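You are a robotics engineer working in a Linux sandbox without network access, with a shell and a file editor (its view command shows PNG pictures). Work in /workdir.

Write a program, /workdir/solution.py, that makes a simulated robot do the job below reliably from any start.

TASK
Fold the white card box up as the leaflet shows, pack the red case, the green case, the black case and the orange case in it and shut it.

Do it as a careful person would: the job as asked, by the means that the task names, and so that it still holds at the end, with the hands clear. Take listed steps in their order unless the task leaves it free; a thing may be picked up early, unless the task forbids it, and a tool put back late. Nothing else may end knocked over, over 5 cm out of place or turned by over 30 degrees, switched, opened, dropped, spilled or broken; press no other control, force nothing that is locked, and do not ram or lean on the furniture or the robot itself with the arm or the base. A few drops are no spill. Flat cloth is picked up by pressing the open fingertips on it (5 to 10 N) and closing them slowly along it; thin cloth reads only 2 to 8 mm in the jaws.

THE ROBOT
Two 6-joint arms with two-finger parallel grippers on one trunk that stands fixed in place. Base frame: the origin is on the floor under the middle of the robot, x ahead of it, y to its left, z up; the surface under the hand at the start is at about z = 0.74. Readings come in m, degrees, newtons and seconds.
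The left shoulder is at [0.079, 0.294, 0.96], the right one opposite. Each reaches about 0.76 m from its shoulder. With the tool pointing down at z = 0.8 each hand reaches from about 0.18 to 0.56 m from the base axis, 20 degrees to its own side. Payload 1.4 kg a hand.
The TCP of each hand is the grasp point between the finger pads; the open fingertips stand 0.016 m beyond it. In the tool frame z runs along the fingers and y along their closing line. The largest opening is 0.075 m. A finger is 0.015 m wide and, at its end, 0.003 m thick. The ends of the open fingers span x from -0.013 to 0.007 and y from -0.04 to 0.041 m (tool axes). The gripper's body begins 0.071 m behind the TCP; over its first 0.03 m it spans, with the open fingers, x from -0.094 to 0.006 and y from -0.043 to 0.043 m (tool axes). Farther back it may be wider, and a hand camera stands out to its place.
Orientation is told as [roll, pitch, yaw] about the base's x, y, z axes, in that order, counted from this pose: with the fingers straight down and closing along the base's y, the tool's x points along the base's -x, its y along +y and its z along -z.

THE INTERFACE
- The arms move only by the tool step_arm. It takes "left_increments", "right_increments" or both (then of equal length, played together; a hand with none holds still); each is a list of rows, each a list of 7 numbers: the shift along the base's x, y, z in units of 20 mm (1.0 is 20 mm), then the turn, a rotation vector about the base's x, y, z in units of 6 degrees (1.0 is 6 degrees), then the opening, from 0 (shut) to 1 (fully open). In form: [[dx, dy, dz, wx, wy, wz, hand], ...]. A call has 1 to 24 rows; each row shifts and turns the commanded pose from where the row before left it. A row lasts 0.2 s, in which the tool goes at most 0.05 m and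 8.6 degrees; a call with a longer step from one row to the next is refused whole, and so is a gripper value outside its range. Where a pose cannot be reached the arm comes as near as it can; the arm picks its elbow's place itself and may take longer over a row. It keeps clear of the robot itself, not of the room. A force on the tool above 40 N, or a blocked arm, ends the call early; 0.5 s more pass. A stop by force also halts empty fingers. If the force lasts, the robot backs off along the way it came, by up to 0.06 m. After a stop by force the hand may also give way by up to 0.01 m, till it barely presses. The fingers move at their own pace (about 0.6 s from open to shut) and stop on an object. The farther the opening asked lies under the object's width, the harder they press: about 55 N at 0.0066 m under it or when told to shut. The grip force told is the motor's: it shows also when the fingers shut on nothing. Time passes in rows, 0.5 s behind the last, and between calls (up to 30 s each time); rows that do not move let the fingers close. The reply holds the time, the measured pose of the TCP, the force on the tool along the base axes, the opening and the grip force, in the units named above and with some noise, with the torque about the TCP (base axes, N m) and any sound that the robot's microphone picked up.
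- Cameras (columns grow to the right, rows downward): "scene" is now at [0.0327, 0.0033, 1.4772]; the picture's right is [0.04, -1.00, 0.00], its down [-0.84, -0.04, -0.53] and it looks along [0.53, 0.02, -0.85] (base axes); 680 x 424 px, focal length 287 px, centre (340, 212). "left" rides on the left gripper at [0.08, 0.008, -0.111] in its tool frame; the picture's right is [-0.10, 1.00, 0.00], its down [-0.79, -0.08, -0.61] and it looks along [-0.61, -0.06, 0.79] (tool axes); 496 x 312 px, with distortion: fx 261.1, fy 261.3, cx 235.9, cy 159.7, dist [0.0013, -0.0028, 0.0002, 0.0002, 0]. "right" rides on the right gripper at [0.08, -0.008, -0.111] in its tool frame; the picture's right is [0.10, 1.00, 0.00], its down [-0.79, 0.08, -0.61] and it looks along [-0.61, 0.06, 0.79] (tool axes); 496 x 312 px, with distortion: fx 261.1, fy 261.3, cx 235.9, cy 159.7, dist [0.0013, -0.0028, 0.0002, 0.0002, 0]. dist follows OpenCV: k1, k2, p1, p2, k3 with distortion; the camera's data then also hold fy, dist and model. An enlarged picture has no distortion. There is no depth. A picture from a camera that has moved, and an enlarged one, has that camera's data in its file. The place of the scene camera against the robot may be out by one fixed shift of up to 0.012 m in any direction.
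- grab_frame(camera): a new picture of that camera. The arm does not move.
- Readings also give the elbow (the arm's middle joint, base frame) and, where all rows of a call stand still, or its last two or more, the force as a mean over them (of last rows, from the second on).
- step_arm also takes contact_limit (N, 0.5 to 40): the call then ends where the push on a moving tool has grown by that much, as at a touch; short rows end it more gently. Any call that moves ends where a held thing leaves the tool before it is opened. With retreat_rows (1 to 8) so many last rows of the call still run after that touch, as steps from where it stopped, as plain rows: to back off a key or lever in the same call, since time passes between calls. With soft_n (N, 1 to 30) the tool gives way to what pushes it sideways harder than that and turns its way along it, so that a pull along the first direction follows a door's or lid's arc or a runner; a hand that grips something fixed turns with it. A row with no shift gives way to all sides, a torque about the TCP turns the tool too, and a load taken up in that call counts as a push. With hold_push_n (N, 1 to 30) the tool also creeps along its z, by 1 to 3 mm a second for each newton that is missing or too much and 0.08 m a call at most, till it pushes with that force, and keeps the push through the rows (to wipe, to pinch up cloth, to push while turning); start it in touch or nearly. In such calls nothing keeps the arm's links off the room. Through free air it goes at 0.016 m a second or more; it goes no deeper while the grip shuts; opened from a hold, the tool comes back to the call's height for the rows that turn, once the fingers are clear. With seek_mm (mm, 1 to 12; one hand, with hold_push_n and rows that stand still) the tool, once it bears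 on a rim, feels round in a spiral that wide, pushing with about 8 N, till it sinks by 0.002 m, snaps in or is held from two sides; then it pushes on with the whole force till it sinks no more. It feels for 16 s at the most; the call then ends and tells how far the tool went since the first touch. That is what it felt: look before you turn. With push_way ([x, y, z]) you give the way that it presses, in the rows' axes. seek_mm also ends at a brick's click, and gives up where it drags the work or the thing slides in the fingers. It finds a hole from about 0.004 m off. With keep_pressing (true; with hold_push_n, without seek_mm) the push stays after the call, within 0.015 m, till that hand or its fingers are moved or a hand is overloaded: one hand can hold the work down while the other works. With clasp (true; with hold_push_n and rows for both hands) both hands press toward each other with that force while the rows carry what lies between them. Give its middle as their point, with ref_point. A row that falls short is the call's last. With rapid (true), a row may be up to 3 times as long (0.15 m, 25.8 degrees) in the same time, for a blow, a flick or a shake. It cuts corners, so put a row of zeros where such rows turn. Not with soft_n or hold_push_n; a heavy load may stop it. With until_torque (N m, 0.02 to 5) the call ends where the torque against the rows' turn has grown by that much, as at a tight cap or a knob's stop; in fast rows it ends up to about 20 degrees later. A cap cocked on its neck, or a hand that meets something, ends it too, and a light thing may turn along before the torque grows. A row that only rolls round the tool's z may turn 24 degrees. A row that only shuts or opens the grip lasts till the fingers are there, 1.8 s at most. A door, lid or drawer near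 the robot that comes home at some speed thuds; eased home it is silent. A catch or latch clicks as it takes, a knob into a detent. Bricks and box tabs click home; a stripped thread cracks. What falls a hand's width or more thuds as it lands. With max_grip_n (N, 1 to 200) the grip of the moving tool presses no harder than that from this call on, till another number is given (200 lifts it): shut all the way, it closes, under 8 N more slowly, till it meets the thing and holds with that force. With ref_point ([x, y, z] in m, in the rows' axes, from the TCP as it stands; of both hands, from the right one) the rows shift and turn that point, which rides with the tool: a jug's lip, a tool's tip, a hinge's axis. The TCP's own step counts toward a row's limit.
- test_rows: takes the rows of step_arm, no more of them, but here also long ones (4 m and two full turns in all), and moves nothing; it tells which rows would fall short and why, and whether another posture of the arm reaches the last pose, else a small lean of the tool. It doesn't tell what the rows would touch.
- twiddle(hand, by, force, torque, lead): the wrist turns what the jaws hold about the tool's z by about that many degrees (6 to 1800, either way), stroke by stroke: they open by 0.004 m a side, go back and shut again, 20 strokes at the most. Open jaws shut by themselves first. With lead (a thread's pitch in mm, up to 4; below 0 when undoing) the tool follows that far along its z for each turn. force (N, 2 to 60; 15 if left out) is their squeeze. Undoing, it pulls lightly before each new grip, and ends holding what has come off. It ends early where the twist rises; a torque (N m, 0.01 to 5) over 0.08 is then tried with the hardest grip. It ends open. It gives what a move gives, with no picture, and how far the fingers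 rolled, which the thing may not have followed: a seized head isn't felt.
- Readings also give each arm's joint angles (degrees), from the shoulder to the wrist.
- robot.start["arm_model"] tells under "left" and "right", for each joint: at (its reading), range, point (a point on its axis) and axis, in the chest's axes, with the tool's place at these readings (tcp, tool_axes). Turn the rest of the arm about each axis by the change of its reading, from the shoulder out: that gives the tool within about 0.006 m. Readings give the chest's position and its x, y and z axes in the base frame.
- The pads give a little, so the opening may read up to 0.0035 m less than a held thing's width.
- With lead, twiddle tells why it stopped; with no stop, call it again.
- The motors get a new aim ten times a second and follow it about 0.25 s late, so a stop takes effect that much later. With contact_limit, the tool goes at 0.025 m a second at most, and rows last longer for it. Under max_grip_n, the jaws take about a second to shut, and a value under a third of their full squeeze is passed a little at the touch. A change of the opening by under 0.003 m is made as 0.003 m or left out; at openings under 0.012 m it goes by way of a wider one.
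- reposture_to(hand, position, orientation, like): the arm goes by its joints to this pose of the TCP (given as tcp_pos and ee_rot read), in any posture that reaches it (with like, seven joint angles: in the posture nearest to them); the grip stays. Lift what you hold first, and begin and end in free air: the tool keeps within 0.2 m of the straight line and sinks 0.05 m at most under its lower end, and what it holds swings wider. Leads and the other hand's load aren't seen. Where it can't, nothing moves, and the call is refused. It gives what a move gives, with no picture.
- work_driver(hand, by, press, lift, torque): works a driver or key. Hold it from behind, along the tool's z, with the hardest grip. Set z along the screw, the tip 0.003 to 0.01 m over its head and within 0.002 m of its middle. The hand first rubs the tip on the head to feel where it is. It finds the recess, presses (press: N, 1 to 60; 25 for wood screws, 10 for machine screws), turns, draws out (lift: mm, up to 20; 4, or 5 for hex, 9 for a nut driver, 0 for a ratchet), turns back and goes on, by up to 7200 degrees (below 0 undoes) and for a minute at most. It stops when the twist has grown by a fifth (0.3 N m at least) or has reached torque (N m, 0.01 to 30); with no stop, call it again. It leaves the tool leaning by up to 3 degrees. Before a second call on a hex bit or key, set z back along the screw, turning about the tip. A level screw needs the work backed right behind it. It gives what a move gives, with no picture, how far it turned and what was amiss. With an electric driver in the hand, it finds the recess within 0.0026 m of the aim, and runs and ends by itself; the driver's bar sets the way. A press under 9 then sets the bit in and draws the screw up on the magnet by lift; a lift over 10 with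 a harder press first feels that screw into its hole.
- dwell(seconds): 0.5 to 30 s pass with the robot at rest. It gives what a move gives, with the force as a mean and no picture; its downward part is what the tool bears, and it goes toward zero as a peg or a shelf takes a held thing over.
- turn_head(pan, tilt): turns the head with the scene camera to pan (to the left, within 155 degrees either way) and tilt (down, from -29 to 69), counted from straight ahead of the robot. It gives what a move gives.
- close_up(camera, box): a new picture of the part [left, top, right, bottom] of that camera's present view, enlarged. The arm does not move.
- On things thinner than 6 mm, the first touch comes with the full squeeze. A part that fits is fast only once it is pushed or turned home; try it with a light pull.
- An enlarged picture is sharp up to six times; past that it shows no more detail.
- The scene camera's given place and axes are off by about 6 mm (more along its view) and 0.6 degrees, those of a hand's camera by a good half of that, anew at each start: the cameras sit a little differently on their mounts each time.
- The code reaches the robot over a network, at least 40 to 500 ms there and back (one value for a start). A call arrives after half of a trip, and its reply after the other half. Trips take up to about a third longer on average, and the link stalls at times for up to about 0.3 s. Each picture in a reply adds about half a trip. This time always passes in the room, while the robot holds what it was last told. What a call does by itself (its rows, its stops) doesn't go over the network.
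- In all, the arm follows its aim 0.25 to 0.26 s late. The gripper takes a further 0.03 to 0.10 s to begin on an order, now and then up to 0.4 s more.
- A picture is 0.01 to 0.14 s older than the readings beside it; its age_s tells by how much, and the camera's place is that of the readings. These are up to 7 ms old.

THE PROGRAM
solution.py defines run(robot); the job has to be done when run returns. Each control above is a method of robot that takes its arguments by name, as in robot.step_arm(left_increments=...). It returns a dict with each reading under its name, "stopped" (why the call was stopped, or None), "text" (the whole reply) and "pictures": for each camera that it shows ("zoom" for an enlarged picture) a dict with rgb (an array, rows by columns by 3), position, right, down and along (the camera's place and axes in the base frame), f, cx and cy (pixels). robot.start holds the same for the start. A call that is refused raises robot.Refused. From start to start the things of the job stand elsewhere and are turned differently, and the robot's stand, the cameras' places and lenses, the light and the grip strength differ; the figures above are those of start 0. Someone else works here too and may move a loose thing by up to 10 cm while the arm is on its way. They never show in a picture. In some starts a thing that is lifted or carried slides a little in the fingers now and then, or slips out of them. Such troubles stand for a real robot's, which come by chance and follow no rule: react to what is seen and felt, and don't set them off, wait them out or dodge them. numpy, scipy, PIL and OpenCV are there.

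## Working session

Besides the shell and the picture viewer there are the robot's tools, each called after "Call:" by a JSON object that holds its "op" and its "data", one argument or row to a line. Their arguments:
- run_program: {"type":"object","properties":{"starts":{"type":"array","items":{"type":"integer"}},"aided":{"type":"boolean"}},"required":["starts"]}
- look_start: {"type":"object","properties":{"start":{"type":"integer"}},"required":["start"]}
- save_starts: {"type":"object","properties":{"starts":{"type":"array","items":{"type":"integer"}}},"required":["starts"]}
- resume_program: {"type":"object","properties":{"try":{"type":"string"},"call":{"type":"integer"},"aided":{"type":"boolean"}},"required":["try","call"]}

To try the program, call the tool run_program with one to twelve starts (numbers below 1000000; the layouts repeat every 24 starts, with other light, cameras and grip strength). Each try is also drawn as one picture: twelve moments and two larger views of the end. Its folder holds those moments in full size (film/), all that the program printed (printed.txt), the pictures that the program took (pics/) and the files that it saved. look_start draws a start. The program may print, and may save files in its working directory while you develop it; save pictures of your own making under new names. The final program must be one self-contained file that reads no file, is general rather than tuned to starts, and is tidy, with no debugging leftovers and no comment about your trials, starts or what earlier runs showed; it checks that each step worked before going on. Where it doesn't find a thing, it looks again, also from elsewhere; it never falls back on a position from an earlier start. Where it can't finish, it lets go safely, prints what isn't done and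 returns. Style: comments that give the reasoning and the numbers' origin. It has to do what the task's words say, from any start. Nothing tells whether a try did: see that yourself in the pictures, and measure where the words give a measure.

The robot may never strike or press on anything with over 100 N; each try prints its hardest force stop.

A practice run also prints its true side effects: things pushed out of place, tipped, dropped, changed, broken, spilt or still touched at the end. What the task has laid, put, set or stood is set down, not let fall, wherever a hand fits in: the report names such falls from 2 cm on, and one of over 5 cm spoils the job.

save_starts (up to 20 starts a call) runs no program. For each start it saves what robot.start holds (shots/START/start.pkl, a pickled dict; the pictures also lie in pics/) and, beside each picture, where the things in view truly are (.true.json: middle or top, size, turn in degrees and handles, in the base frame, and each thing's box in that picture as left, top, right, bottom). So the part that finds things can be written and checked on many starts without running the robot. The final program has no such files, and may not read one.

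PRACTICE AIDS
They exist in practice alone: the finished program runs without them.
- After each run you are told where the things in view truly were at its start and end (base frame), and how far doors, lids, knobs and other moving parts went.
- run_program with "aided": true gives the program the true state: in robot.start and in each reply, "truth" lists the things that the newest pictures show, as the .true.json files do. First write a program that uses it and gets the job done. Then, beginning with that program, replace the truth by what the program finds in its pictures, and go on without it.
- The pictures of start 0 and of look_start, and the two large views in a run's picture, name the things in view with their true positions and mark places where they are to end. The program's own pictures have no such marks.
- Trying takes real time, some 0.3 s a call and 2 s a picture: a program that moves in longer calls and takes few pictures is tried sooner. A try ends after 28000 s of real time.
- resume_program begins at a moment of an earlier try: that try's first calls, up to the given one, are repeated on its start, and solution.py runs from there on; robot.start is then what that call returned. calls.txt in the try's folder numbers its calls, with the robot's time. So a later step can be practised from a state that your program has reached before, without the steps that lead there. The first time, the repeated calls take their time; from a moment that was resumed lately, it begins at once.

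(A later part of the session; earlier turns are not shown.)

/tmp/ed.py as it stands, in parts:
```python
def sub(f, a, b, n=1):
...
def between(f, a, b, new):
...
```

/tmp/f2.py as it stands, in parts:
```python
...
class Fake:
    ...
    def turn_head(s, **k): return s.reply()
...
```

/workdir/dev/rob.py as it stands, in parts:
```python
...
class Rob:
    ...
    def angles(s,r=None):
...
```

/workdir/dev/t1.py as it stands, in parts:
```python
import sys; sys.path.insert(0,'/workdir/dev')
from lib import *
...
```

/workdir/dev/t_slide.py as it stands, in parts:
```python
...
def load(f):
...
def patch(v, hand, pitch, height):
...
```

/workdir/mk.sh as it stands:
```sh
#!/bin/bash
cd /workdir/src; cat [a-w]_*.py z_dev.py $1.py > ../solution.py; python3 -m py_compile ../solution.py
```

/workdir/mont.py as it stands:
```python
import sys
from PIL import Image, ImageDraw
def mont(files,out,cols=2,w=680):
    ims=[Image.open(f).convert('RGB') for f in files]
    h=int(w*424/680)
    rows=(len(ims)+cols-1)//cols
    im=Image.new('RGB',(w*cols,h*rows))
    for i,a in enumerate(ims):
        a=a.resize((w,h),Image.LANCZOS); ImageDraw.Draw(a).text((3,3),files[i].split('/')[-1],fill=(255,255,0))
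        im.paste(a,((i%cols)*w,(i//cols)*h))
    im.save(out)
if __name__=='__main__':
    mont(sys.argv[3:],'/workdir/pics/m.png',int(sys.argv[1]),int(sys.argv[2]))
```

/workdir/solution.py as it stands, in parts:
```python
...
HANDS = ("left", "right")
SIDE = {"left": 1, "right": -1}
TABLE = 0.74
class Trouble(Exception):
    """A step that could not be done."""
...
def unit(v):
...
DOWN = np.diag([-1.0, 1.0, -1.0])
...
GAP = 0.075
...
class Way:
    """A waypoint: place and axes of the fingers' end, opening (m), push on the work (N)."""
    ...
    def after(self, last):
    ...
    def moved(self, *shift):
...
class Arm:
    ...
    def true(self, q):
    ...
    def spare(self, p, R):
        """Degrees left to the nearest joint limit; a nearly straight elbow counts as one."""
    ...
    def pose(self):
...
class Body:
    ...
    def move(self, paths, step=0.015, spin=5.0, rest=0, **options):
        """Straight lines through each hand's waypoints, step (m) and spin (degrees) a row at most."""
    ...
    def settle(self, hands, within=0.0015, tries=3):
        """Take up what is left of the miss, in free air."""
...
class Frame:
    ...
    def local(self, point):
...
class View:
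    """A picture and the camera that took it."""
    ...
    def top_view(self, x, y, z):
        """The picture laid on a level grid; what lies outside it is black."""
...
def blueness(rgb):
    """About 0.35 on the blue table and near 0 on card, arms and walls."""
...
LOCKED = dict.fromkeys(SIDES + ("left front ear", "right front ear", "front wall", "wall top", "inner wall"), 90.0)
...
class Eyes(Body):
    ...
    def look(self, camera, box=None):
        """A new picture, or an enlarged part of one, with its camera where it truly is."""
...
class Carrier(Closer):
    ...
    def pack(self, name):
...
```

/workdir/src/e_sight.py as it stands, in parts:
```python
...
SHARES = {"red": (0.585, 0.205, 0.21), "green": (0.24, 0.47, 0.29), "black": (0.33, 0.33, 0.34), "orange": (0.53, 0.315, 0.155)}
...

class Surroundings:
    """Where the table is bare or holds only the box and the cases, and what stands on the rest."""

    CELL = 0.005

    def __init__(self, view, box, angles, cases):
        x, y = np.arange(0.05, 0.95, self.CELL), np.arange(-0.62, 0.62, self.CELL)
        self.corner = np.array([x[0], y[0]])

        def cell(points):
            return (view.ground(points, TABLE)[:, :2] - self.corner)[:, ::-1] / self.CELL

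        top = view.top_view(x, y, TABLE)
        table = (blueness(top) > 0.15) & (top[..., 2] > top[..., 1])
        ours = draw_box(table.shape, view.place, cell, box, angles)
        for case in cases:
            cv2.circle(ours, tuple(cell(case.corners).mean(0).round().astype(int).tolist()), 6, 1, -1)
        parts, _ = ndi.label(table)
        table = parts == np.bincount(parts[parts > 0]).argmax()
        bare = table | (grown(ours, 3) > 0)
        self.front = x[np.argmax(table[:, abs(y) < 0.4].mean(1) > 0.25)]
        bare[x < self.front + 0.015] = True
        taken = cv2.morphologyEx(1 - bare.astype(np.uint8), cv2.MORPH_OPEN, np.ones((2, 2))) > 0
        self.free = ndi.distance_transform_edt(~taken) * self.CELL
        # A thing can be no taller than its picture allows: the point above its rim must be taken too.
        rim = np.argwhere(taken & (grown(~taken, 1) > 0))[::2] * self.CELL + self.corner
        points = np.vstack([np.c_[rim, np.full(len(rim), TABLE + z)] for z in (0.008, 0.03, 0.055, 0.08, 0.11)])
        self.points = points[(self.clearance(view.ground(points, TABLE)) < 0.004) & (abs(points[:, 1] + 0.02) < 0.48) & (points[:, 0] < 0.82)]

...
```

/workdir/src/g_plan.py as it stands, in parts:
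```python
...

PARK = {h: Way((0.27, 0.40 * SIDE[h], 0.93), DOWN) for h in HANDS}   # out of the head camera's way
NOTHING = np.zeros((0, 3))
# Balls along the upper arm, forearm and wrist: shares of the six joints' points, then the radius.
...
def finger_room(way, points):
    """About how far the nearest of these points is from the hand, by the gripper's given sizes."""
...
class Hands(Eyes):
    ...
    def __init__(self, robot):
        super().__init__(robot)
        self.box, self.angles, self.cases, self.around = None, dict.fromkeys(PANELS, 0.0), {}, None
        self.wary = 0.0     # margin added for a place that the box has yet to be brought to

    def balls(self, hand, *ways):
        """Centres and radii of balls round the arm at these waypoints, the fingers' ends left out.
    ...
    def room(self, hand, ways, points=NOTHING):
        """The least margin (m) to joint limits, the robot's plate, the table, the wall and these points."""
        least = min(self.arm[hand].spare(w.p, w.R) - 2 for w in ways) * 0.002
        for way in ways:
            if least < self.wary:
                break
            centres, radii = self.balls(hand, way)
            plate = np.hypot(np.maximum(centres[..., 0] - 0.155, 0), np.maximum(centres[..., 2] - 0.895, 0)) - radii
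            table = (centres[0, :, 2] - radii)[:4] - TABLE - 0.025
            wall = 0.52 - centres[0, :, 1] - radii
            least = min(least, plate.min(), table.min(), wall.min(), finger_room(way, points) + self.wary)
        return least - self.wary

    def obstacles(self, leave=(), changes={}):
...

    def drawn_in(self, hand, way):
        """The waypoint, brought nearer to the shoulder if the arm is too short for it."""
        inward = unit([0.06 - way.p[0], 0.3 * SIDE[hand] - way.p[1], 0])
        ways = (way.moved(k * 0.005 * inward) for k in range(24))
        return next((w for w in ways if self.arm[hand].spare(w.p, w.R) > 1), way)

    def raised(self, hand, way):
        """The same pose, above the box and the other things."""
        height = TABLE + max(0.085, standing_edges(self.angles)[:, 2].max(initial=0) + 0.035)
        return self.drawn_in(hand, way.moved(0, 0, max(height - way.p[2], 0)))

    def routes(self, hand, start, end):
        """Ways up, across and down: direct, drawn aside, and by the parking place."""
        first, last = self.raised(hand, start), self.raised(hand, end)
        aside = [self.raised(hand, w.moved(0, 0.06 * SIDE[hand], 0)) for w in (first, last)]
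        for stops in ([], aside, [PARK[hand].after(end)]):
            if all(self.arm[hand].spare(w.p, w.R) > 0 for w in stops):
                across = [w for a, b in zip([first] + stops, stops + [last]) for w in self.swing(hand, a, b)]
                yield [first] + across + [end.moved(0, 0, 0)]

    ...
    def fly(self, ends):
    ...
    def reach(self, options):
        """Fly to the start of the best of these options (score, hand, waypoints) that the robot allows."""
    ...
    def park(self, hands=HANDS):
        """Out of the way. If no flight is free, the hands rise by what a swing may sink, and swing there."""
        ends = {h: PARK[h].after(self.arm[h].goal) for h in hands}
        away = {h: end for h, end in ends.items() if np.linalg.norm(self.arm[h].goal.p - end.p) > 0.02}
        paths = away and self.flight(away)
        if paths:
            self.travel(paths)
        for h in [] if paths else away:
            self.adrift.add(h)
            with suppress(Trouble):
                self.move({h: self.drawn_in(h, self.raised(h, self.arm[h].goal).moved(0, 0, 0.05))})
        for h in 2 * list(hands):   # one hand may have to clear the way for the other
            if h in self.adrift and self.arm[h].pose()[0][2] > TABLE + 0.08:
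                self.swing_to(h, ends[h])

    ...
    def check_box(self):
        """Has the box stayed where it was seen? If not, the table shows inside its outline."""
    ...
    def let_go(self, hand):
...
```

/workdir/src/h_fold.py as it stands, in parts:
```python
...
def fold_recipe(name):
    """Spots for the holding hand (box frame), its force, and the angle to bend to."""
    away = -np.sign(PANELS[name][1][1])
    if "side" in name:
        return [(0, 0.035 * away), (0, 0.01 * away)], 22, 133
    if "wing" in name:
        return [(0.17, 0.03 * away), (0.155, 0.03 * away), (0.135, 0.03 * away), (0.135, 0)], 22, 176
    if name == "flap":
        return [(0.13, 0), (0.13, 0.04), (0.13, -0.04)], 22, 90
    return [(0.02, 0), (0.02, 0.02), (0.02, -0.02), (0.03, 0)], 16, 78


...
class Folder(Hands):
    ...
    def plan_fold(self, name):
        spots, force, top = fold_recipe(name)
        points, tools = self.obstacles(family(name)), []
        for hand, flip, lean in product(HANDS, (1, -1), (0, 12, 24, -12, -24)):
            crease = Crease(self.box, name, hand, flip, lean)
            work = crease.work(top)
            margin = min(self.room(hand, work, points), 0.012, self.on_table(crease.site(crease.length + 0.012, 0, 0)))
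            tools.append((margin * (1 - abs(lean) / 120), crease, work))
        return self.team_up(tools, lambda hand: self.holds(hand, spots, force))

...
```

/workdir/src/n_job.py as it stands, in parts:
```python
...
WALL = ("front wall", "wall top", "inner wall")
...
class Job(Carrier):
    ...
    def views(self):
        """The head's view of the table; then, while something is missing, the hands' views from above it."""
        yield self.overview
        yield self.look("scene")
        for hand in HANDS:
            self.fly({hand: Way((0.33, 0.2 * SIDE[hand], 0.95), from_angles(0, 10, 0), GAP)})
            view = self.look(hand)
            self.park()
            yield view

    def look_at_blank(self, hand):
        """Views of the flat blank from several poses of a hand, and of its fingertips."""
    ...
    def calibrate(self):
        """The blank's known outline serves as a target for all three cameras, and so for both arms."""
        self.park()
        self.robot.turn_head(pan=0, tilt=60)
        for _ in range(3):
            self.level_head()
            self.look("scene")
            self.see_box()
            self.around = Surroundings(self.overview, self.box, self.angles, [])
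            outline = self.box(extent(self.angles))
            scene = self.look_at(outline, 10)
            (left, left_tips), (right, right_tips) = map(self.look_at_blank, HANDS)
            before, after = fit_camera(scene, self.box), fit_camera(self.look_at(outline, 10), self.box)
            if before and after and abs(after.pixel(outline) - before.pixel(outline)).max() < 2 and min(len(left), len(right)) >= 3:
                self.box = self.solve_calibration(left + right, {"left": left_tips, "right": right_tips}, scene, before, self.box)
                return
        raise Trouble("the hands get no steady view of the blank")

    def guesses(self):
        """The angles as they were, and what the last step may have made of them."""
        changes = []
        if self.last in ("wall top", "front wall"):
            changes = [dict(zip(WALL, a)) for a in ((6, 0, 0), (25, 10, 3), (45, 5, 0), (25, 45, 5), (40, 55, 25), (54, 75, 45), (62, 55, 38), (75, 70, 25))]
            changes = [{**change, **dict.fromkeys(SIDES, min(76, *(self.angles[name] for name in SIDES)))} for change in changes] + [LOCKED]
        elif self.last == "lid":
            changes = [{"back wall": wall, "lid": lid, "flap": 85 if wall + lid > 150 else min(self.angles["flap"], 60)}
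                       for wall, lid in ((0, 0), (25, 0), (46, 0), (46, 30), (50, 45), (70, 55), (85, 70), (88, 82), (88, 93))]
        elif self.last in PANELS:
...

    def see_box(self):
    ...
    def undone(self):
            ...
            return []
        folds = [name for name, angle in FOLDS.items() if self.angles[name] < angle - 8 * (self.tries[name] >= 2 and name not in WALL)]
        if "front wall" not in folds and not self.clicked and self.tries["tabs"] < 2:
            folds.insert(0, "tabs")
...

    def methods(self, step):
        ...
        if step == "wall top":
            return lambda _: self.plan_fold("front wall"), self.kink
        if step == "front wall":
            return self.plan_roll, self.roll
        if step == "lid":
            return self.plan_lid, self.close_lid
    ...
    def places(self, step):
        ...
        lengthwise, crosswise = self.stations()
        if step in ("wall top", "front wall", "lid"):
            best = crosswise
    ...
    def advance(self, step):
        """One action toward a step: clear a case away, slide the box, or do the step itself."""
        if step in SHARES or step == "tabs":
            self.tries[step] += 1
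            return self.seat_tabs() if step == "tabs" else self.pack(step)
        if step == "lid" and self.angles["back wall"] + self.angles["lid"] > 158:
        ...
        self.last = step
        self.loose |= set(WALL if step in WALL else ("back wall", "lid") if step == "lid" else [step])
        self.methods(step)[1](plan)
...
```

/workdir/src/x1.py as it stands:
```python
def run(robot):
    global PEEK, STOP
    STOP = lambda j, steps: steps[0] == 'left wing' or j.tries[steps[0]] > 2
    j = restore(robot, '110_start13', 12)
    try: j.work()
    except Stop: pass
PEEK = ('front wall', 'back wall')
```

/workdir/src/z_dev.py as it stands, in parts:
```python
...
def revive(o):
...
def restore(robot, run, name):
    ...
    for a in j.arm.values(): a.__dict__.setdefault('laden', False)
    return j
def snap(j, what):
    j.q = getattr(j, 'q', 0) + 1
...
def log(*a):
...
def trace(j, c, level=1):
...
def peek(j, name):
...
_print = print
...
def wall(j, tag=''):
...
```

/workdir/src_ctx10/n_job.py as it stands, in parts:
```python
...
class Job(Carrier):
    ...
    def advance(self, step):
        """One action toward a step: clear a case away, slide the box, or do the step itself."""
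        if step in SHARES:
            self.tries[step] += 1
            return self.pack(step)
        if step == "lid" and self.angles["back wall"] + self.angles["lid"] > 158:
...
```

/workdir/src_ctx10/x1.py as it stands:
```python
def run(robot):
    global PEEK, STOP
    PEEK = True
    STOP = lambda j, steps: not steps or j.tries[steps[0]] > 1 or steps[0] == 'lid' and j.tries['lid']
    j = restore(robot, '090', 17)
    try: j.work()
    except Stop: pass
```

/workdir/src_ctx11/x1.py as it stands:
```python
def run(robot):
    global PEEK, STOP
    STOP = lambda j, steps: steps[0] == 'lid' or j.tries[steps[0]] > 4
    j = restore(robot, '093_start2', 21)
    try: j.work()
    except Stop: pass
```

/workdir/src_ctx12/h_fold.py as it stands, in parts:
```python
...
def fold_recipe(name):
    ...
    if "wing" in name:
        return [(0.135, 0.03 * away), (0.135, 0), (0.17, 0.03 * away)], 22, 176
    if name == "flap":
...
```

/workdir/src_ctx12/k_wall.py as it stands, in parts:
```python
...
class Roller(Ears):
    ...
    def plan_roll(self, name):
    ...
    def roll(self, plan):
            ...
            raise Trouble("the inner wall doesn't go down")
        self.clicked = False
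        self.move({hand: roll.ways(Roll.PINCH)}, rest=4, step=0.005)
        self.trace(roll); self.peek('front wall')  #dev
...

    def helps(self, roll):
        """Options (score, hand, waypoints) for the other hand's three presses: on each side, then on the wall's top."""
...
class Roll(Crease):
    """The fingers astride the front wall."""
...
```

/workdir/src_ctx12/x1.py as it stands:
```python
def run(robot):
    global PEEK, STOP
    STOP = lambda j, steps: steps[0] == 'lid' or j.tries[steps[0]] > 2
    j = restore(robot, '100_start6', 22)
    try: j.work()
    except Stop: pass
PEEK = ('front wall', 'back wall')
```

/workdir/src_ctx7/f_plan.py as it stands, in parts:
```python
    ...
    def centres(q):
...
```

Call:
{"op": "resume_program", "data": {
  "try": "110_start13",
  "call": 377,
  "aided": true
}}

```text
start 13: the program ran to its end; ended at 899 s after 216 calls; force stops 0; side effects: none; picture: runs/111_start13/film.png
truly, at the start (base frame, m): white card box middle [0.343, -0.139, 0.741], turned -124.0 degrees; red case middle [0.527, 0.135, 0.749], turned 175.0 degrees; white card box inside top [0.345, -0.14, 0.743], turned -124.0 degrees; green case middle [0.552, -0.001, 0.749], turned 69.0 degrees; black case middle [0.275, -0.356, 0.749], turned 38.0 degrees; orange case middle [0.372, -0.361, 0.749], turned 104.0 degrees; white card box right side middle [0.283, -0.229, 0.741], turned to 0.0 degrees (shut 90.0, open 0.0); white card box right back ear middle [0.351, -0.275, 0.741], turned to 0.0 degrees (shut 90.0, open 0.0); white card box right front ear middle [0.212, -0.181, 0.741], turned to -0.0 degrees (shut 90.0, open 0.0); slim brass core middle [0.29, -0.43, 0.751], turned -90.0 degrees; white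 card box right lid wing middle [0.424, -0.312, 0.741], turned to 0.0 degrees (shut 90.0, open 0.0); white card box back wall middle [0.412, -0.186, 0.741], turned to -0.0 degrees (shut 90.0, open 0.0); white card box front wall middle [0.274, -0.092, 0.741], turned to -0.0 degrees (shut 90.0, open 0.0); stout brass core middle [0.29, -0.49, 0.751], turned -90.0 degrees; white card box wall top middle [0.254, -0.079, 0.741], turned to -0.0 degrees (shut 90.0, open 0.0); yellow mould half middle [0.38, -0.46, 0.748], turned -90.0 degrees
truly, at the end (base frame, m): white card box middle [0.359, -0.01, 0.742], turned 12.0 degrees; red case middle [0.515, 0.333, 0.749], turned -180.0 degrees; white card box inside top [0.358, -0.008, 0.743], turned 12.0 degrees; green case middle [0.451, 0.39, 0.749], turned 90.0 degrees; black case middle [0.275, -0.356, 0.749], turned 38.0 degrees; orange case middle [0.372, -0.361, 0.749], turned 104.0 degrees; slim brass core middle [0.29, -0.43, 0.751], turned -90.0 degrees; stout brass core middle [0.29, -0.49, 0.751], turned -90.0 degrees; yellow mould half middle [0.38, -0.46, 0.748], turned -90.0 degrees; brass sprue bush middle [0.47, -0.46, 0.762], turned -90.0 degrees; white card box lid flap middle [0.308, 0.22, 0.742], turned to 0.0 degrees (shut 90.0, open 0.0); bush block middle [0.47, -0.46, 0.75], turned -90.0 degrees; pressure plate middle [0.275, -0.6, 0.744], turned -90.0 degrees; mould clamp middle [0.41, -0.6, 0.776], turned -90.0 degrees; white card box right lid wing middle [0.403, 0.168, 0.757], turned to 93.0 degrees (shut 90.0, open 0.0); white card box lid middle [0.324, 0.148, 0.741], turned to 0.1 degrees (shut 90.0, open 0.0)
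truly, parts that move: white card box right side turns from 90 (shut) to 0 (open) degrees: 0 at the start, 0 to 134.4 on the way, 88.3 at the end; white card box right back ear turns from 90 (shut) to 0 (open) degrees: 0 at the start, -0.4 to 172 on the way, 88.7 at the end; white card box right front ear turns from 90 (shut) to 0 (open) degrees: -0 at the start, -0.4 to 143.6 on the way, 89.5 at the end; white card box right lid wing turns from 90 (shut) to 0 (open) degrees: 0 at the start, 0 to 172 on the way, 93 at the end; white card box back wall turns from 90 (shut) to 0 (open) degrees: -0 at the start, -0.8 to 1.3 on the way, -0.1 at the end; white card box front wall turns from 90 (shut) to 0 (open) degrees: -0 at the start, -0 to 91 on the way, 89.5 at the end; white card box wall top turns from 90 (shut) to 0 (open) degrees: -0 at the start, -0 to 97.9 on the way, 75.9 at the end; white card box left front ear turns from 90 (shut) to 0 (open) degrees: -0 at the start, -0 to 159.3 on the way, 89.9 at the end
Trying again: a move was cut short: stopped in row 7 (left hand): the arm was blocked; the commanded pose is now the measured one
Trying again: a move was cut short: stopped in row 7 (left hand): the arm was blocked; the commanded pose is now the measured one
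```

```bash
cd /workdir && grep -E "^P|STOP|near|plan|press|!!" runs/$(ls runs | tail -1)/log.txt | cut -c1-160; ls runs/$(ls runs | tail -1)/q*
```

```text
P13 call 379 t 0 cpu 1: ['front wall'] 0
  plan 0.0291 right {'flip': -1, 'lean': 0}
STOP stopped in row 7 (left hand): the arm was blocked; the commanded pose is now the measured one
   near [(9, 16, 378), (0, 16, 381), (9, 17, 382)] [array([421., 139., 206.]), array([-50.,  -4.,   7.])]
!! Trying again: a move was cut short: stopped in row 7 (left hand): the arm was blocked; the commanded pose is now the measured one
P14 call 443 t 680 cpu 6: ['front wall'] 1
  plan 0.0291 right {'flip': -1, 'lean': 0}
STOP stopped in row 7 (left hand): the arm was blocked; the commanded pose is now the measured one
   near [(9, 16, 383), (0, 16, 385), (9, 17, 387)] [array([424., 144., 208.]), array([-56.,  -1.,   7.])]
!! Trying again: a move was cut short: stopped in row 7 (left hand): the arm was blocked; the commanded pose is now the measured one
P15 call 488 t 760 cpu 10: ['tabs'] 0
   press 10 [-44.   4.  51.] False
   press 16 [-43.   5.  52.] False
   press 21 [-43.   6.  52.] False
   press 25 [-43.   8.  51.] False
   press 28 [-43.  10.  48.] False
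   press 31 [-43.  11.  48.] False
P16 call 510 t 791 cpu 12: ['tabs'] 1
   press 10 [-36.   2.  47.] False
   press 16 [-54.   7.  21.] False
   press 21 [-53.   9.  21.] False
   press 25 [-53.   9.  21.] False
   press 28 [-57.  11.  17.] False
   press 31 [-57.  12.  17.] False
P17 call 533 t 822 cpu 15: ['right wing'] 0
  plan 0.0217 left {'flip': 1, 'lean': 12}
P18 call 593 t 898 cpu 17: ['left wing'] 0
runs/111_start13/q01.png
runs/111_start13/q02.png
runs/111_start13/q03.png
runs/111_start13/q04.png
runs/111_start13/q05.png
runs/111_start13/q06.png
```

```bash
cd /workdir && python3 mont.py 2 600 runs/111_start13/q01.png runs/111_start13/q02.png runs/111_start13/q03.png runs/110_start13/pics/000_scene.png
```

```text
(no output)
```

View /workdir/pics/m.png

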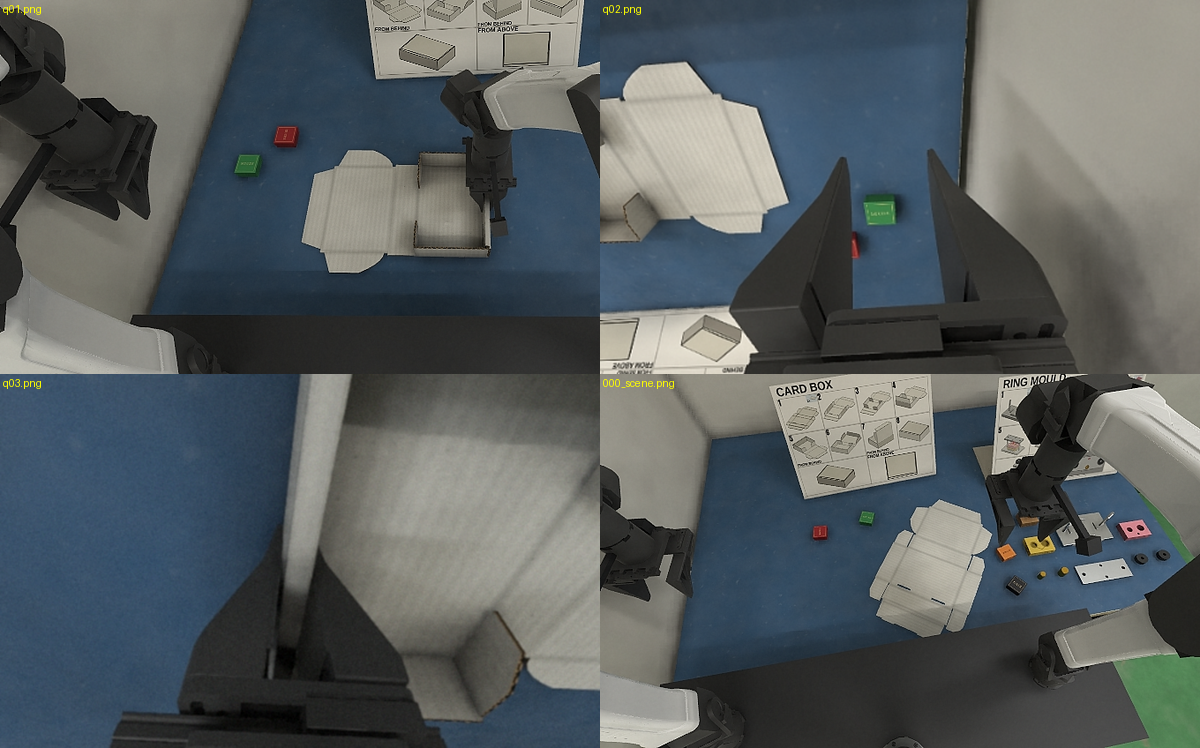

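```bash
cd /workdir && grep -n "PARK\|paddles\|presses(" src/[a-n]_*.py | cut -c1-120; python3 - <<'EOF'
import sys
sys.path.insert(0,'/workdir/dev')
from ed import *
sub('e_sight.py', '''class Surroundings:''', '''def bare_table(view, x, y):
    """The cells of a grid that show the table: the largest blue patch."""
    top = view.top_view(x, y, TABLE)
    parts, _ = ndi.label((blueness(top) > 0.15) & (top[..., 2] > top[..., 1]))
    if not parts.any():
        raise Trouble("the table is not to be seen")
    return parts == np.bincount(parts[parts > 0]).argmax()


def table_ends(view):
    """How far the table reaches on each hand's side. A wall may stand there."""
    x, y = np.arange(0.2, 0.8, 0.005), np.arange(-0.8, 0.8, 0.005)
    y = y[bare_table(view, x, y).sum(0) > 10]
    return {h: (y * SIDE[h]).max(initial=0.45) for h in HANDS}


class Surroundings:''')
sub('e_sight.py', '''        top = view.top_view(x, y, TABLE)
        table = (blueness(top) > 0.15) & (top[..., 2] > top[..., 1])
        ours =''', '''        table = bare_table(view, x, y)
        ours =''')
sub('e_sight.py', '''        parts, _ = ndi.label(table)
        table = parts == np.bincount(parts[parts > 0]).argmax()
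        bare = table''', '''        bare = table''')
sub('g_plan.py', '''PARK = {h: Way((0.27, 0.40 * SIDE[h], 0.93), DOWN) for h in HANDS}   # out of the head camera's way
''', '')
sub('g_plan.py', '''        self.wary = 0.0 ''', '''        self.walls = table_ends(View(robot.start["pictures"]["scene"]))
        self.wary = 0.0 ''')
sub('g_plan.py', '''            wall = 0.52 - centres[0, :, 1] - radii
            least = min(least, plate.min(), table.min(), wall.min(), finger_room(way, points) + self.wary)
        return least - self.wary
''', '''            least = min(least, plate.min(), table.min(), self.off_wall(hand, centres, radii), finger_room(way, points) + self.wary)
        return least - self.wary

    def off_wall(self, hand, centres, radii):
        return self.walls[hand] - 0.025 - (centres[0, :, 1] * SIDE[hand] + radii).max()

    def berth(self, hand):
        """Where a hand waits, out of the head camera's way."""
        return Way((0.27, min(0.4, self.walls[hand] - 0.12) * SIDE[hand], 0.93), DOWN, self.arm[hand].goal.gap)
''')
between('g_plan.py', '    def drawn_in(', '    def raised(', '''    def drawn_in(self, hand, way):
        """The waypoint, brought nearer to the shoulder if the arm is too short for it, and kept off the wall."""
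        arm, inward = self.arm[hand], unit([0.06 - way.p[0], 0.3 * SIDE[hand] - way.p[1], 0])
        for near in (way.moved(k * 0.005 * inward) for k in range(24)):
            if arm.spare(near.p, near.R) > 1:
                clear = near.moved(0, min(self.off_wall(hand, *self.balls(hand, near)), 0) * SIDE[hand], 0)
                return clear if arm.spare(clear.p, clear.R) > 1 else near
        return way

''')
sub('g_plan.py', "[PARK[hand].after(end)]", "[self.berth(hand)]")
sub('g_plan.py', "ends = {h: PARK[h].after(self.arm[h].goal) for h in hands}", "ends = {h: self.berth(h) for h in hands}")
sub('g_plan.py', '''        self.walls = table_ends(View(robot.start["pictures"]["scene"]))
''', '''        self.walls = dict.fromkeys(HANDS, 0.45)     # how far the room is free on each side; till seen, just the arms' own width
''')
sub('n_job.py', '''        self.park()
        self.robot.turn_head(pan=0, tilt=60)
''', '''        self.robot.turn_head(pan=0, tilt=60)
        self.walls = table_ends(self.look("scene"))
        self.park()
''')
sub('n_job.py', '''        self.park()
        self.look("scene")
        self.see_box()
        if self.angles''', '''        self.park()
        self.look("scene")
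        self.see_box()
        if self.angles''')
sub('n_job.py', '''scene, before, self.box)
                return''', '''scene, before, self.box)
                self.walls = table_ends(self.look("scene"))
                return''')
# wings
sub('h_fold.py', "[(0.17, 0.03 * away), (0.155, 0.03 * away), (0.135, 0.03 * away), (0.135, 0)]", "[(0.135, 0.03 * away), (0.135, 0), (0.17, 0.03 * away)]")
sub('h_fold.py', "margin * (1 - abs(lean) / 120)", "margin * (1 - abs(lean) / 50)")
# tabs
between('k_wall.py', '''        self.clicked = False
        self.move({hand: roll.ways(Roll.PINCH)}''', '    def helps(', '''        self.lock(roll, top)

    def seat_tabs(self, plan):
        """A wall that stays up but hasn't clicked is taken between the fingers and pressed once more."""
        roll, hand = plan.tool, plan.tool.hand
        ways = roll.ways(Roll.ASTRIDE + Roll.HOME[-1:])
        self.fly({hand: ways[0]})
        self.settle([hand])
        self.check_box()
        self.move({hand: ways[1:]}, step=0.006, max_grip_n=200)
        self.lock(roll, list(self.helps(roll))[-1])

    def lock(self, roll, presses):
        """One hand pinches the doubled wall; the other presses on its top, harder and harder, till the tabs click."""
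        hand = roll.hand
        self.clicked = False
        self.move({hand: roll.ways(Roll.PINCH)}, rest=4, step=0.005)
        self.trace(roll); self.peek('front wall')  #dev
        self.angles.update(LOCKED)
        # The wall is 9 mm thick: the grip eases to about 10 N so that the inner wall can sink.
        self.move({hand: Way(gap=0.0075, push=(0, 0, -2))}, rest=2)
        helper, (_, way) = self.reach(presses)
        self.settle([helper])
        self.move({helper: way.moved(0, 0, 0)}, step=0.005)
        for force in (10, 16, 21, 25, 28, 31):      # a push fit takes up to about 25 N
            self.move({helper: Way(push=(0, 0, -force))}, rest=2)
            log('   press', force, (self.box.local(self.arm[helper].pose()[0]) * 1000).round(), self.clicked); self.peek('front wall')  #dev
            if self.clicked:
                break
        self.move({hand: Way(gap=0.03)}, rest=3)
        self.let_go(helper)
        self.move({hand: Way(gap=GAP)}, rest=1)

''')
sub('k_wall.py', '''    PINCH = ''', '''    ASTRIDE = [(-31, 56, 0, 46, 0, 0), (-31, 20, 0, 44, 0, 0)]
    PINCH = ''')
sub('n_job.py', '''        if step == "front wall":
            return self.plan_roll, self.roll
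''', '''        if step in ("front wall", "tabs"):
            return lambda _: self.plan_roll("front wall"), self.seat_tabs if step == "tabs" else self.roll
''')
sub('n_job.py', '''if step in ("wall top", "front wall", "lid"):''', '''if step in ("wall top", "front wall", "tabs", "lid"):''')
sub('n_job.py', '''        if step in SHARES or step == "tabs":
            self.tries[step] += 1
            return self.seat_tabs() if step == "tabs" else self.pack(step)''', '''        if step in SHARES:
            self.tries[step] += 1
            return self.pack(step)''')
sub('n_job.py', '''self.tries["tabs"] < 2''', '''self.tries["tabs"] < 3''')
sub('n_job.py', '''if self.last in ("wall top", "front wall"):''', '''if self.last in ("wall top", "front wall", "tabs"):''')
sub('n_job.py', '''set(WALL if step in WALL else''', '''set(WALL if step in WALL + ("tabs",) else''')
sub('z_dev.py', "    return j\n", "    if 'walls' not in j.__dict__: j.walls = table_ends(j.overview)\n    log('walls', j.walls)\n    return j\n")
EOF
./mk.sh x1; cat > dev/t_wall.py <<'EOF'
import sys, json, glob
sys.path.insert(0, '/workdir')
import solution as S
from solution import *
for f in sorted(glob.glob('/workdir/runs/1[01]0_*/ck_1.pkl')):
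    d = revive(pickle.load(open(f, 'rb'))[1]); n = f.split('start')[1].split('/')[0]
    t = json.load(open(glob.glob(f'/workdir/shots/{n}/pics/*scene*.true.json')[0])); t = t if isinstance(t, list) else t['things']
    S._print(n, {h: round(float(v), 3) for h, v in table_ends(d['overview']).items()}, [o['centre'][1] for o in t if 'slim' in o['name']], end='; ')
EOF
python3 dev/t_wall.py
```

```text
src/g_plan.py:5:PARK = {h: Way((0.27, 0.40 * SIDE[h], 0.93), DOWN) for h in HANDS}   # out of the head camera's way
src/g_plan.py:125:        for stops in ([], aside, [PARK[hand].after(end)]):
src/g_plan.py:184:        ends = {h: PARK[h].after(self.arm[h].goal) for h in hands}
src/g_plan.py:204:    def presses(self, holds):
src/k_wall.py:97:        self.let_go(self.press_tabs(self.presses(self.paddles)))
src/k_wall.py:102:            yield list(self.side_presses(other(roll.hand), name, self.balls(roll.hand, *roll.ways(Roll
src/k_wall.py:103:        yield list(self.top_presses(other(roll.hand), self.balls(roll.hand, *roll.ways(Roll.PINCH))))
src/k_wall.py:105:    def side_presses(self, hand, name, there):
src/k_wall.py:115:    def top_presses(self, hand, there):
src/k_wall.py:125:    def paddles(self, hand):
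src/l_lid.py:89:        return self.team_up(tools, self.paddles)
src/l_lid.py:150:                                 for score, hand, (_, way) in self.presses(lambda h: self.holds(h, [(-0
0 {'left': 0.635, 'right': 0.675} []; 1 {'left': 0.635, 'right': 0.685} []; 3 {'left': 0.54, 'right': 0.73} []; 5 {'left': 0.585, 'right': 0.725} [-0.33]; 6 {'left': 0.59, 'right': 0.71} [-0.33]; 7 {'left': 0.535, 'right': 0.725} [-0.38]; 8 {'left': 0.635, 'right': 0.68} [-0.28]; 9 {'left': 0.63, 'right': 0.69} [-0.28]; 11 {'left': 0.585, 'right': 0.73} [-0.33]; 12 {'left': 0.69, 'right': 0.63} []; 13 {'left': 0.485, 'right': 0.725} [-0.43]; 14 {'left': 0.635, 'right': 0.685} []; 15 {'left': 0.685, 'right': 0.63} [-0.23]; 2 {'left': 0.535, 'right': 0.74} [-0.38]; 4 {'left': 0.53, 'right': 0.79} [-0.38]; 5 {'left': 0.585, 'right': 0.725} [-0.33]; 8 {'left': 0.635, 'right': 0.68} [-0.28]; 
```

```bash
cd /workdir && sed -i "s/restore(robot, '110_start13', 12)/restore(robot, '110_start13', 13)/; s/== 'left wing'/== 'red'/" src/x1.py && ./mk.sh x1
```

```text
(no output)
```

Call:
{"op": "resume_program", "data": {
  "try": "110_start13",
  "call": 439,
  "aided": true
}}

```text
start 13: the program ran to its end; ended at 971 s after 208 calls; force stops 0; side effects: none; picture: runs/112_start13/film.png
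truly, at the start (base frame, m): white card box middle [0.343, -0.139, 0.741], turned -124.0 degrees; red case middle [0.527, 0.135, 0.749], turned 175.0 degrees; white card box inside top [0.345, -0.14, 0.743], turned -124.0 degrees; green case middle [0.552, -0.001, 0.749], turned 69.0 degrees; black case middle [0.275, -0.356, 0.749], turned 38.0 degrees; orange case middle [0.372, -0.361, 0.749], turned 104.0 degrees; white card box right side middle [0.283, -0.229, 0.741], turned to 0.0 degrees (shut 90.0, open 0.0); white card box right back ear middle [0.351, -0.275, 0.741], turned to 0.0 degrees (shut 90.0, open 0.0); white card box right front ear middle [0.212, -0.181, 0.741], turned to -0.0 degrees (shut 90.0, open 0.0); slim brass core middle [0.29, -0.43, 0.751], turned -90.0 degrees; white card box right lid wing middle [0.424, -0.312, 0.741], turned to 0.0 degrees (shut 90.0, open 0.0); white card box back wall middle [0.412, -0.186, 0.741], turned to -0.0 degrees (shut 90.0, open 0.0); white card box front wall middle [0.274, -0.092, 0.741], turned to -0.0 degrees (shut 90.0, open 0.0); stout brass core middle [0.29, -0.49, 0.751], turned -90.0 degrees; white card box wall top middle [0.254, -0.079, 0.741], turned to -0.0 degrees (shut 90.0, open 0.0); yellow mould half middle [0.38, -0.46, 0.748], turned -90.0 degrees
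truly, at the end (base frame, m): white card box middle [0.37, 0.022, 0.742], turned -1.0 degrees; red case middle [0.515, 0.333, 0.749], turned -180.0 degrees; white card box inside top [0.37, 0.023, 0.743], turned -1.0 degrees; green case middle [0.451, 0.39, 0.749], turned 90.0 degrees; black case middle [0.275, -0.356, 0.749], turned 38.0 degrees; orange case middle [0.372, -0.361, 0.749], turned 104.0 degrees; slim brass core middle [0.29, -0.43, 0.751], turned -90.0 degrees; stout brass core middle [0.29, -0.49, 0.751], turned -90.0 degrees; yellow mould half middle [0.38, -0.46, 0.748], turned -90.0 degrees; white card box lid flap middle [0.373, 0.252, 0.753], turned to 43.7 degrees (shut 90.0, open 0.0); white card box left lid wing middle [0.29, 0.187, 0.757], turned to 91.7 degrees (shut 90.0, open 0.0); brass sprue bush middle [0.47, -0.46, 0.762], turned -90.0 degrees; pressure plate middle [0.275, -0.6, 0.744], turned -90.0 degrees; bush block middle [0.47, -0.46, 0.75], turned -90.0 degrees; white card box lid middle [0.372, 0.183, 0.742], turned to 0.1 degrees (shut 90.0, open 0.0); mould clamp middle [0.41, -0.6, 0.776], turned -90.0 degrees
truly, parts that move: white card box right side turns from 90 (shut) to 0 (open) degrees: 0 at the start, 0 to 92.1 on the way, 88.7 at the end; white card box right back ear turns from 90 (shut) to 0 (open) degrees: 0 at the start, 0 to 89.2 on the way, 88.8 at the end; white card box right front ear turns from 90 (shut) to 0 (open) degrees: -0 at the start, -0 to 127.7 on the way, 89.5 at the end; white card box right lid wing turns from 90 (shut) to 0 (open) degrees: 0 at the start, 0 to 172 on the way, 92.9 at the end; white card box back wall turns from 90 (shut) to 0 (open) degrees: -0 at the start, -0.6 to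 0.1 on the way, -0.1 at the end; white card box front wall turns from 90 (shut) to 0 (open) degrees: -0 at the start, -0 to 90.9 on the way, 89.4 at the end; white card box wall top turns from 90 (shut) to 0 (open) degrees: -0 at the start, -0 to 97.7 on the way, 82.2 at the end; white card box lid flap turns from 90 (shut) to 0 (open) degrees: 0 at the start, 0 to 89.1 on the way, 43.7 at the end
```

```bash
cd /workdir && grep -E "^P|STOP|near|plan|press|!!|peek|walls|^ s" runs/$(ls runs | tail -1)/log.txt | cut -c1-150
```

```text
walls {'left': np.float64(0.485000000000001), 'right': np.float64(0.72)}
 s15 (0.3690, 0.0177, 89.5) [ 1.  -0.3 -0.5] [0. 0.] fw=90 wt=90 iw=90 ls=90 lfe=90 lbe=92 rs=90 rfe=90 rbe=90
P14 call 443 t 690 cpu 1: ['tabs'] 0
  plan 0.0291 right {'flip': -1, 'lean': 0}
        peek 14 fw=90 wt=70 iw=110 ls=88 lfe=90 lbe=90 rs=88 rfe=90 rbe=89
   press 10 [-69.  63.  49.] False
        peek 15 fw=90 wt=70 iw=110 ls=88 lfe=90 lbe=90 rs=88 rfe=90 rbe=89
   press 16 [-70.  64.  49.] False
        peek 16 fw=90 wt=70 iw=110 ls=88 lfe=90 lbe=90 rs=88 rfe=90 rbe=89
   press 21 [-68.  65.  48.] False
        peek 17 fw=90 wt=70 iw=110 ls=88 lfe=90 lbe=90 rs=88 rfe=90 rbe=89
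   press 25 [-68.  65.  46.] False
        peek 18 fw=90 wt=71 iw=110 ls=88 lfe=90 lbe=90 rs=88 rfe=90 rbe=89
   press 28 [-68.  66.  44.] False
        peek 19 fw=90 wt=71 iw=109 ls=88 lfe=90 lbe=90 rs=88 rfe=90 rbe=89
   press 31 [-68.  66.  44.] False
        peek 20 fw=90 wt=71 iw=109 ls=88 lfe=90 lbe=90 rs=88 rfe=90 rbe=89
 s16 (0.3695, 0.0232, 89.6) [ 1.5  0.2 -0.4] [0. 0.] fw=88 wt=90 iw=95 ls=90 lfe=90 lbe=92 rs=90 rfe=90 rbe=91
P15 call 477 t 741 cpu 5: ['right wing'] 0
  plan 0.0282 left {'flip': -1, 'lean': 0}
 s17 (0.3693, 0.0228, 89.7) [ 1.3 -0.2 -0.3] [0. 0.] fw=90 wt=90 iw=90 ls=90 lfe=90 lbe=91 rs=90 rfe=90 rbe=90 rw=92
P16 call 540 t 822 cpu 7: ['left wing'] 0
  plan 0.0226 left {'flip': 1, 'lean': 0}
 s18 (0.3711, 0.0226, 88.8) [ 1.1 -0.4 -0.2] [0.   0.01] fw=90 wt=90 iw=90 ls=90 lfe=90 lbe=91 lw=94 rs=90 rfe=90 rbe=90 rw=94
P17 call 602 t 910 cpu 10: ['flap'] 0
  plan 0.0271 left {'flip': 1, 'lean': 0}
 s19 (0.3707, 0.0209, 89.0) [ 0.7 -1.1 -0. ] [0.   0.01] fw=90 wt=90 iw=90 flap=36/44 ls=90 lfe=90 lbe=90 lw=93 rs=90 rfe=90 rbe=89 rw=94
P18 call 647 t 971 cpu 12: ['red'] 0
```

```bash
cd /workdir && ls runs | tail -8 && grep -n '<<' runs/112_start13/log.txt | tail -20 && grep -n '^P[0-9]* call' runs/112_start13/log.txt | tail -40; wc -l src/*.py
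```

```text
110_start14
110_start15
110_start2
110_start4
110_start5
110_start8
111_start13
112_start13
20:   << 470 step_arm heard: click, click
3:P14 call 443 t 690 cpu 1: ['tabs'] 0
22:P15 call 477 t 741 cpu 5: ['right wing'] 0
61:P16 call 540 t 822 cpu 7: ['left wing'] 0
99:P17 call 602 t 910 cpu 10: ['flap'] 0
124:P18 call 647 t 971 cpu 12: ['red'] 0
   127 src/a_kin.py
   275 src/b_move.py
   178 src/c_see.py
    71 src/d_model.py
   271 src/e_sight.py
   120 src/f_eyes.py
   262 src/g_plan.py
   166 src/h_fold.py
    64 src/i_ears.py
   154 src/k_wall.py
   153 src/l_lid.py
   219 src/m_carry.py
   270 src/n_job.py
     3 src/x0.py
     7 src/x1.py
    22 src/x2.py
    13 src/x3.py
   101 src/z_dev.py
  2476 total
```

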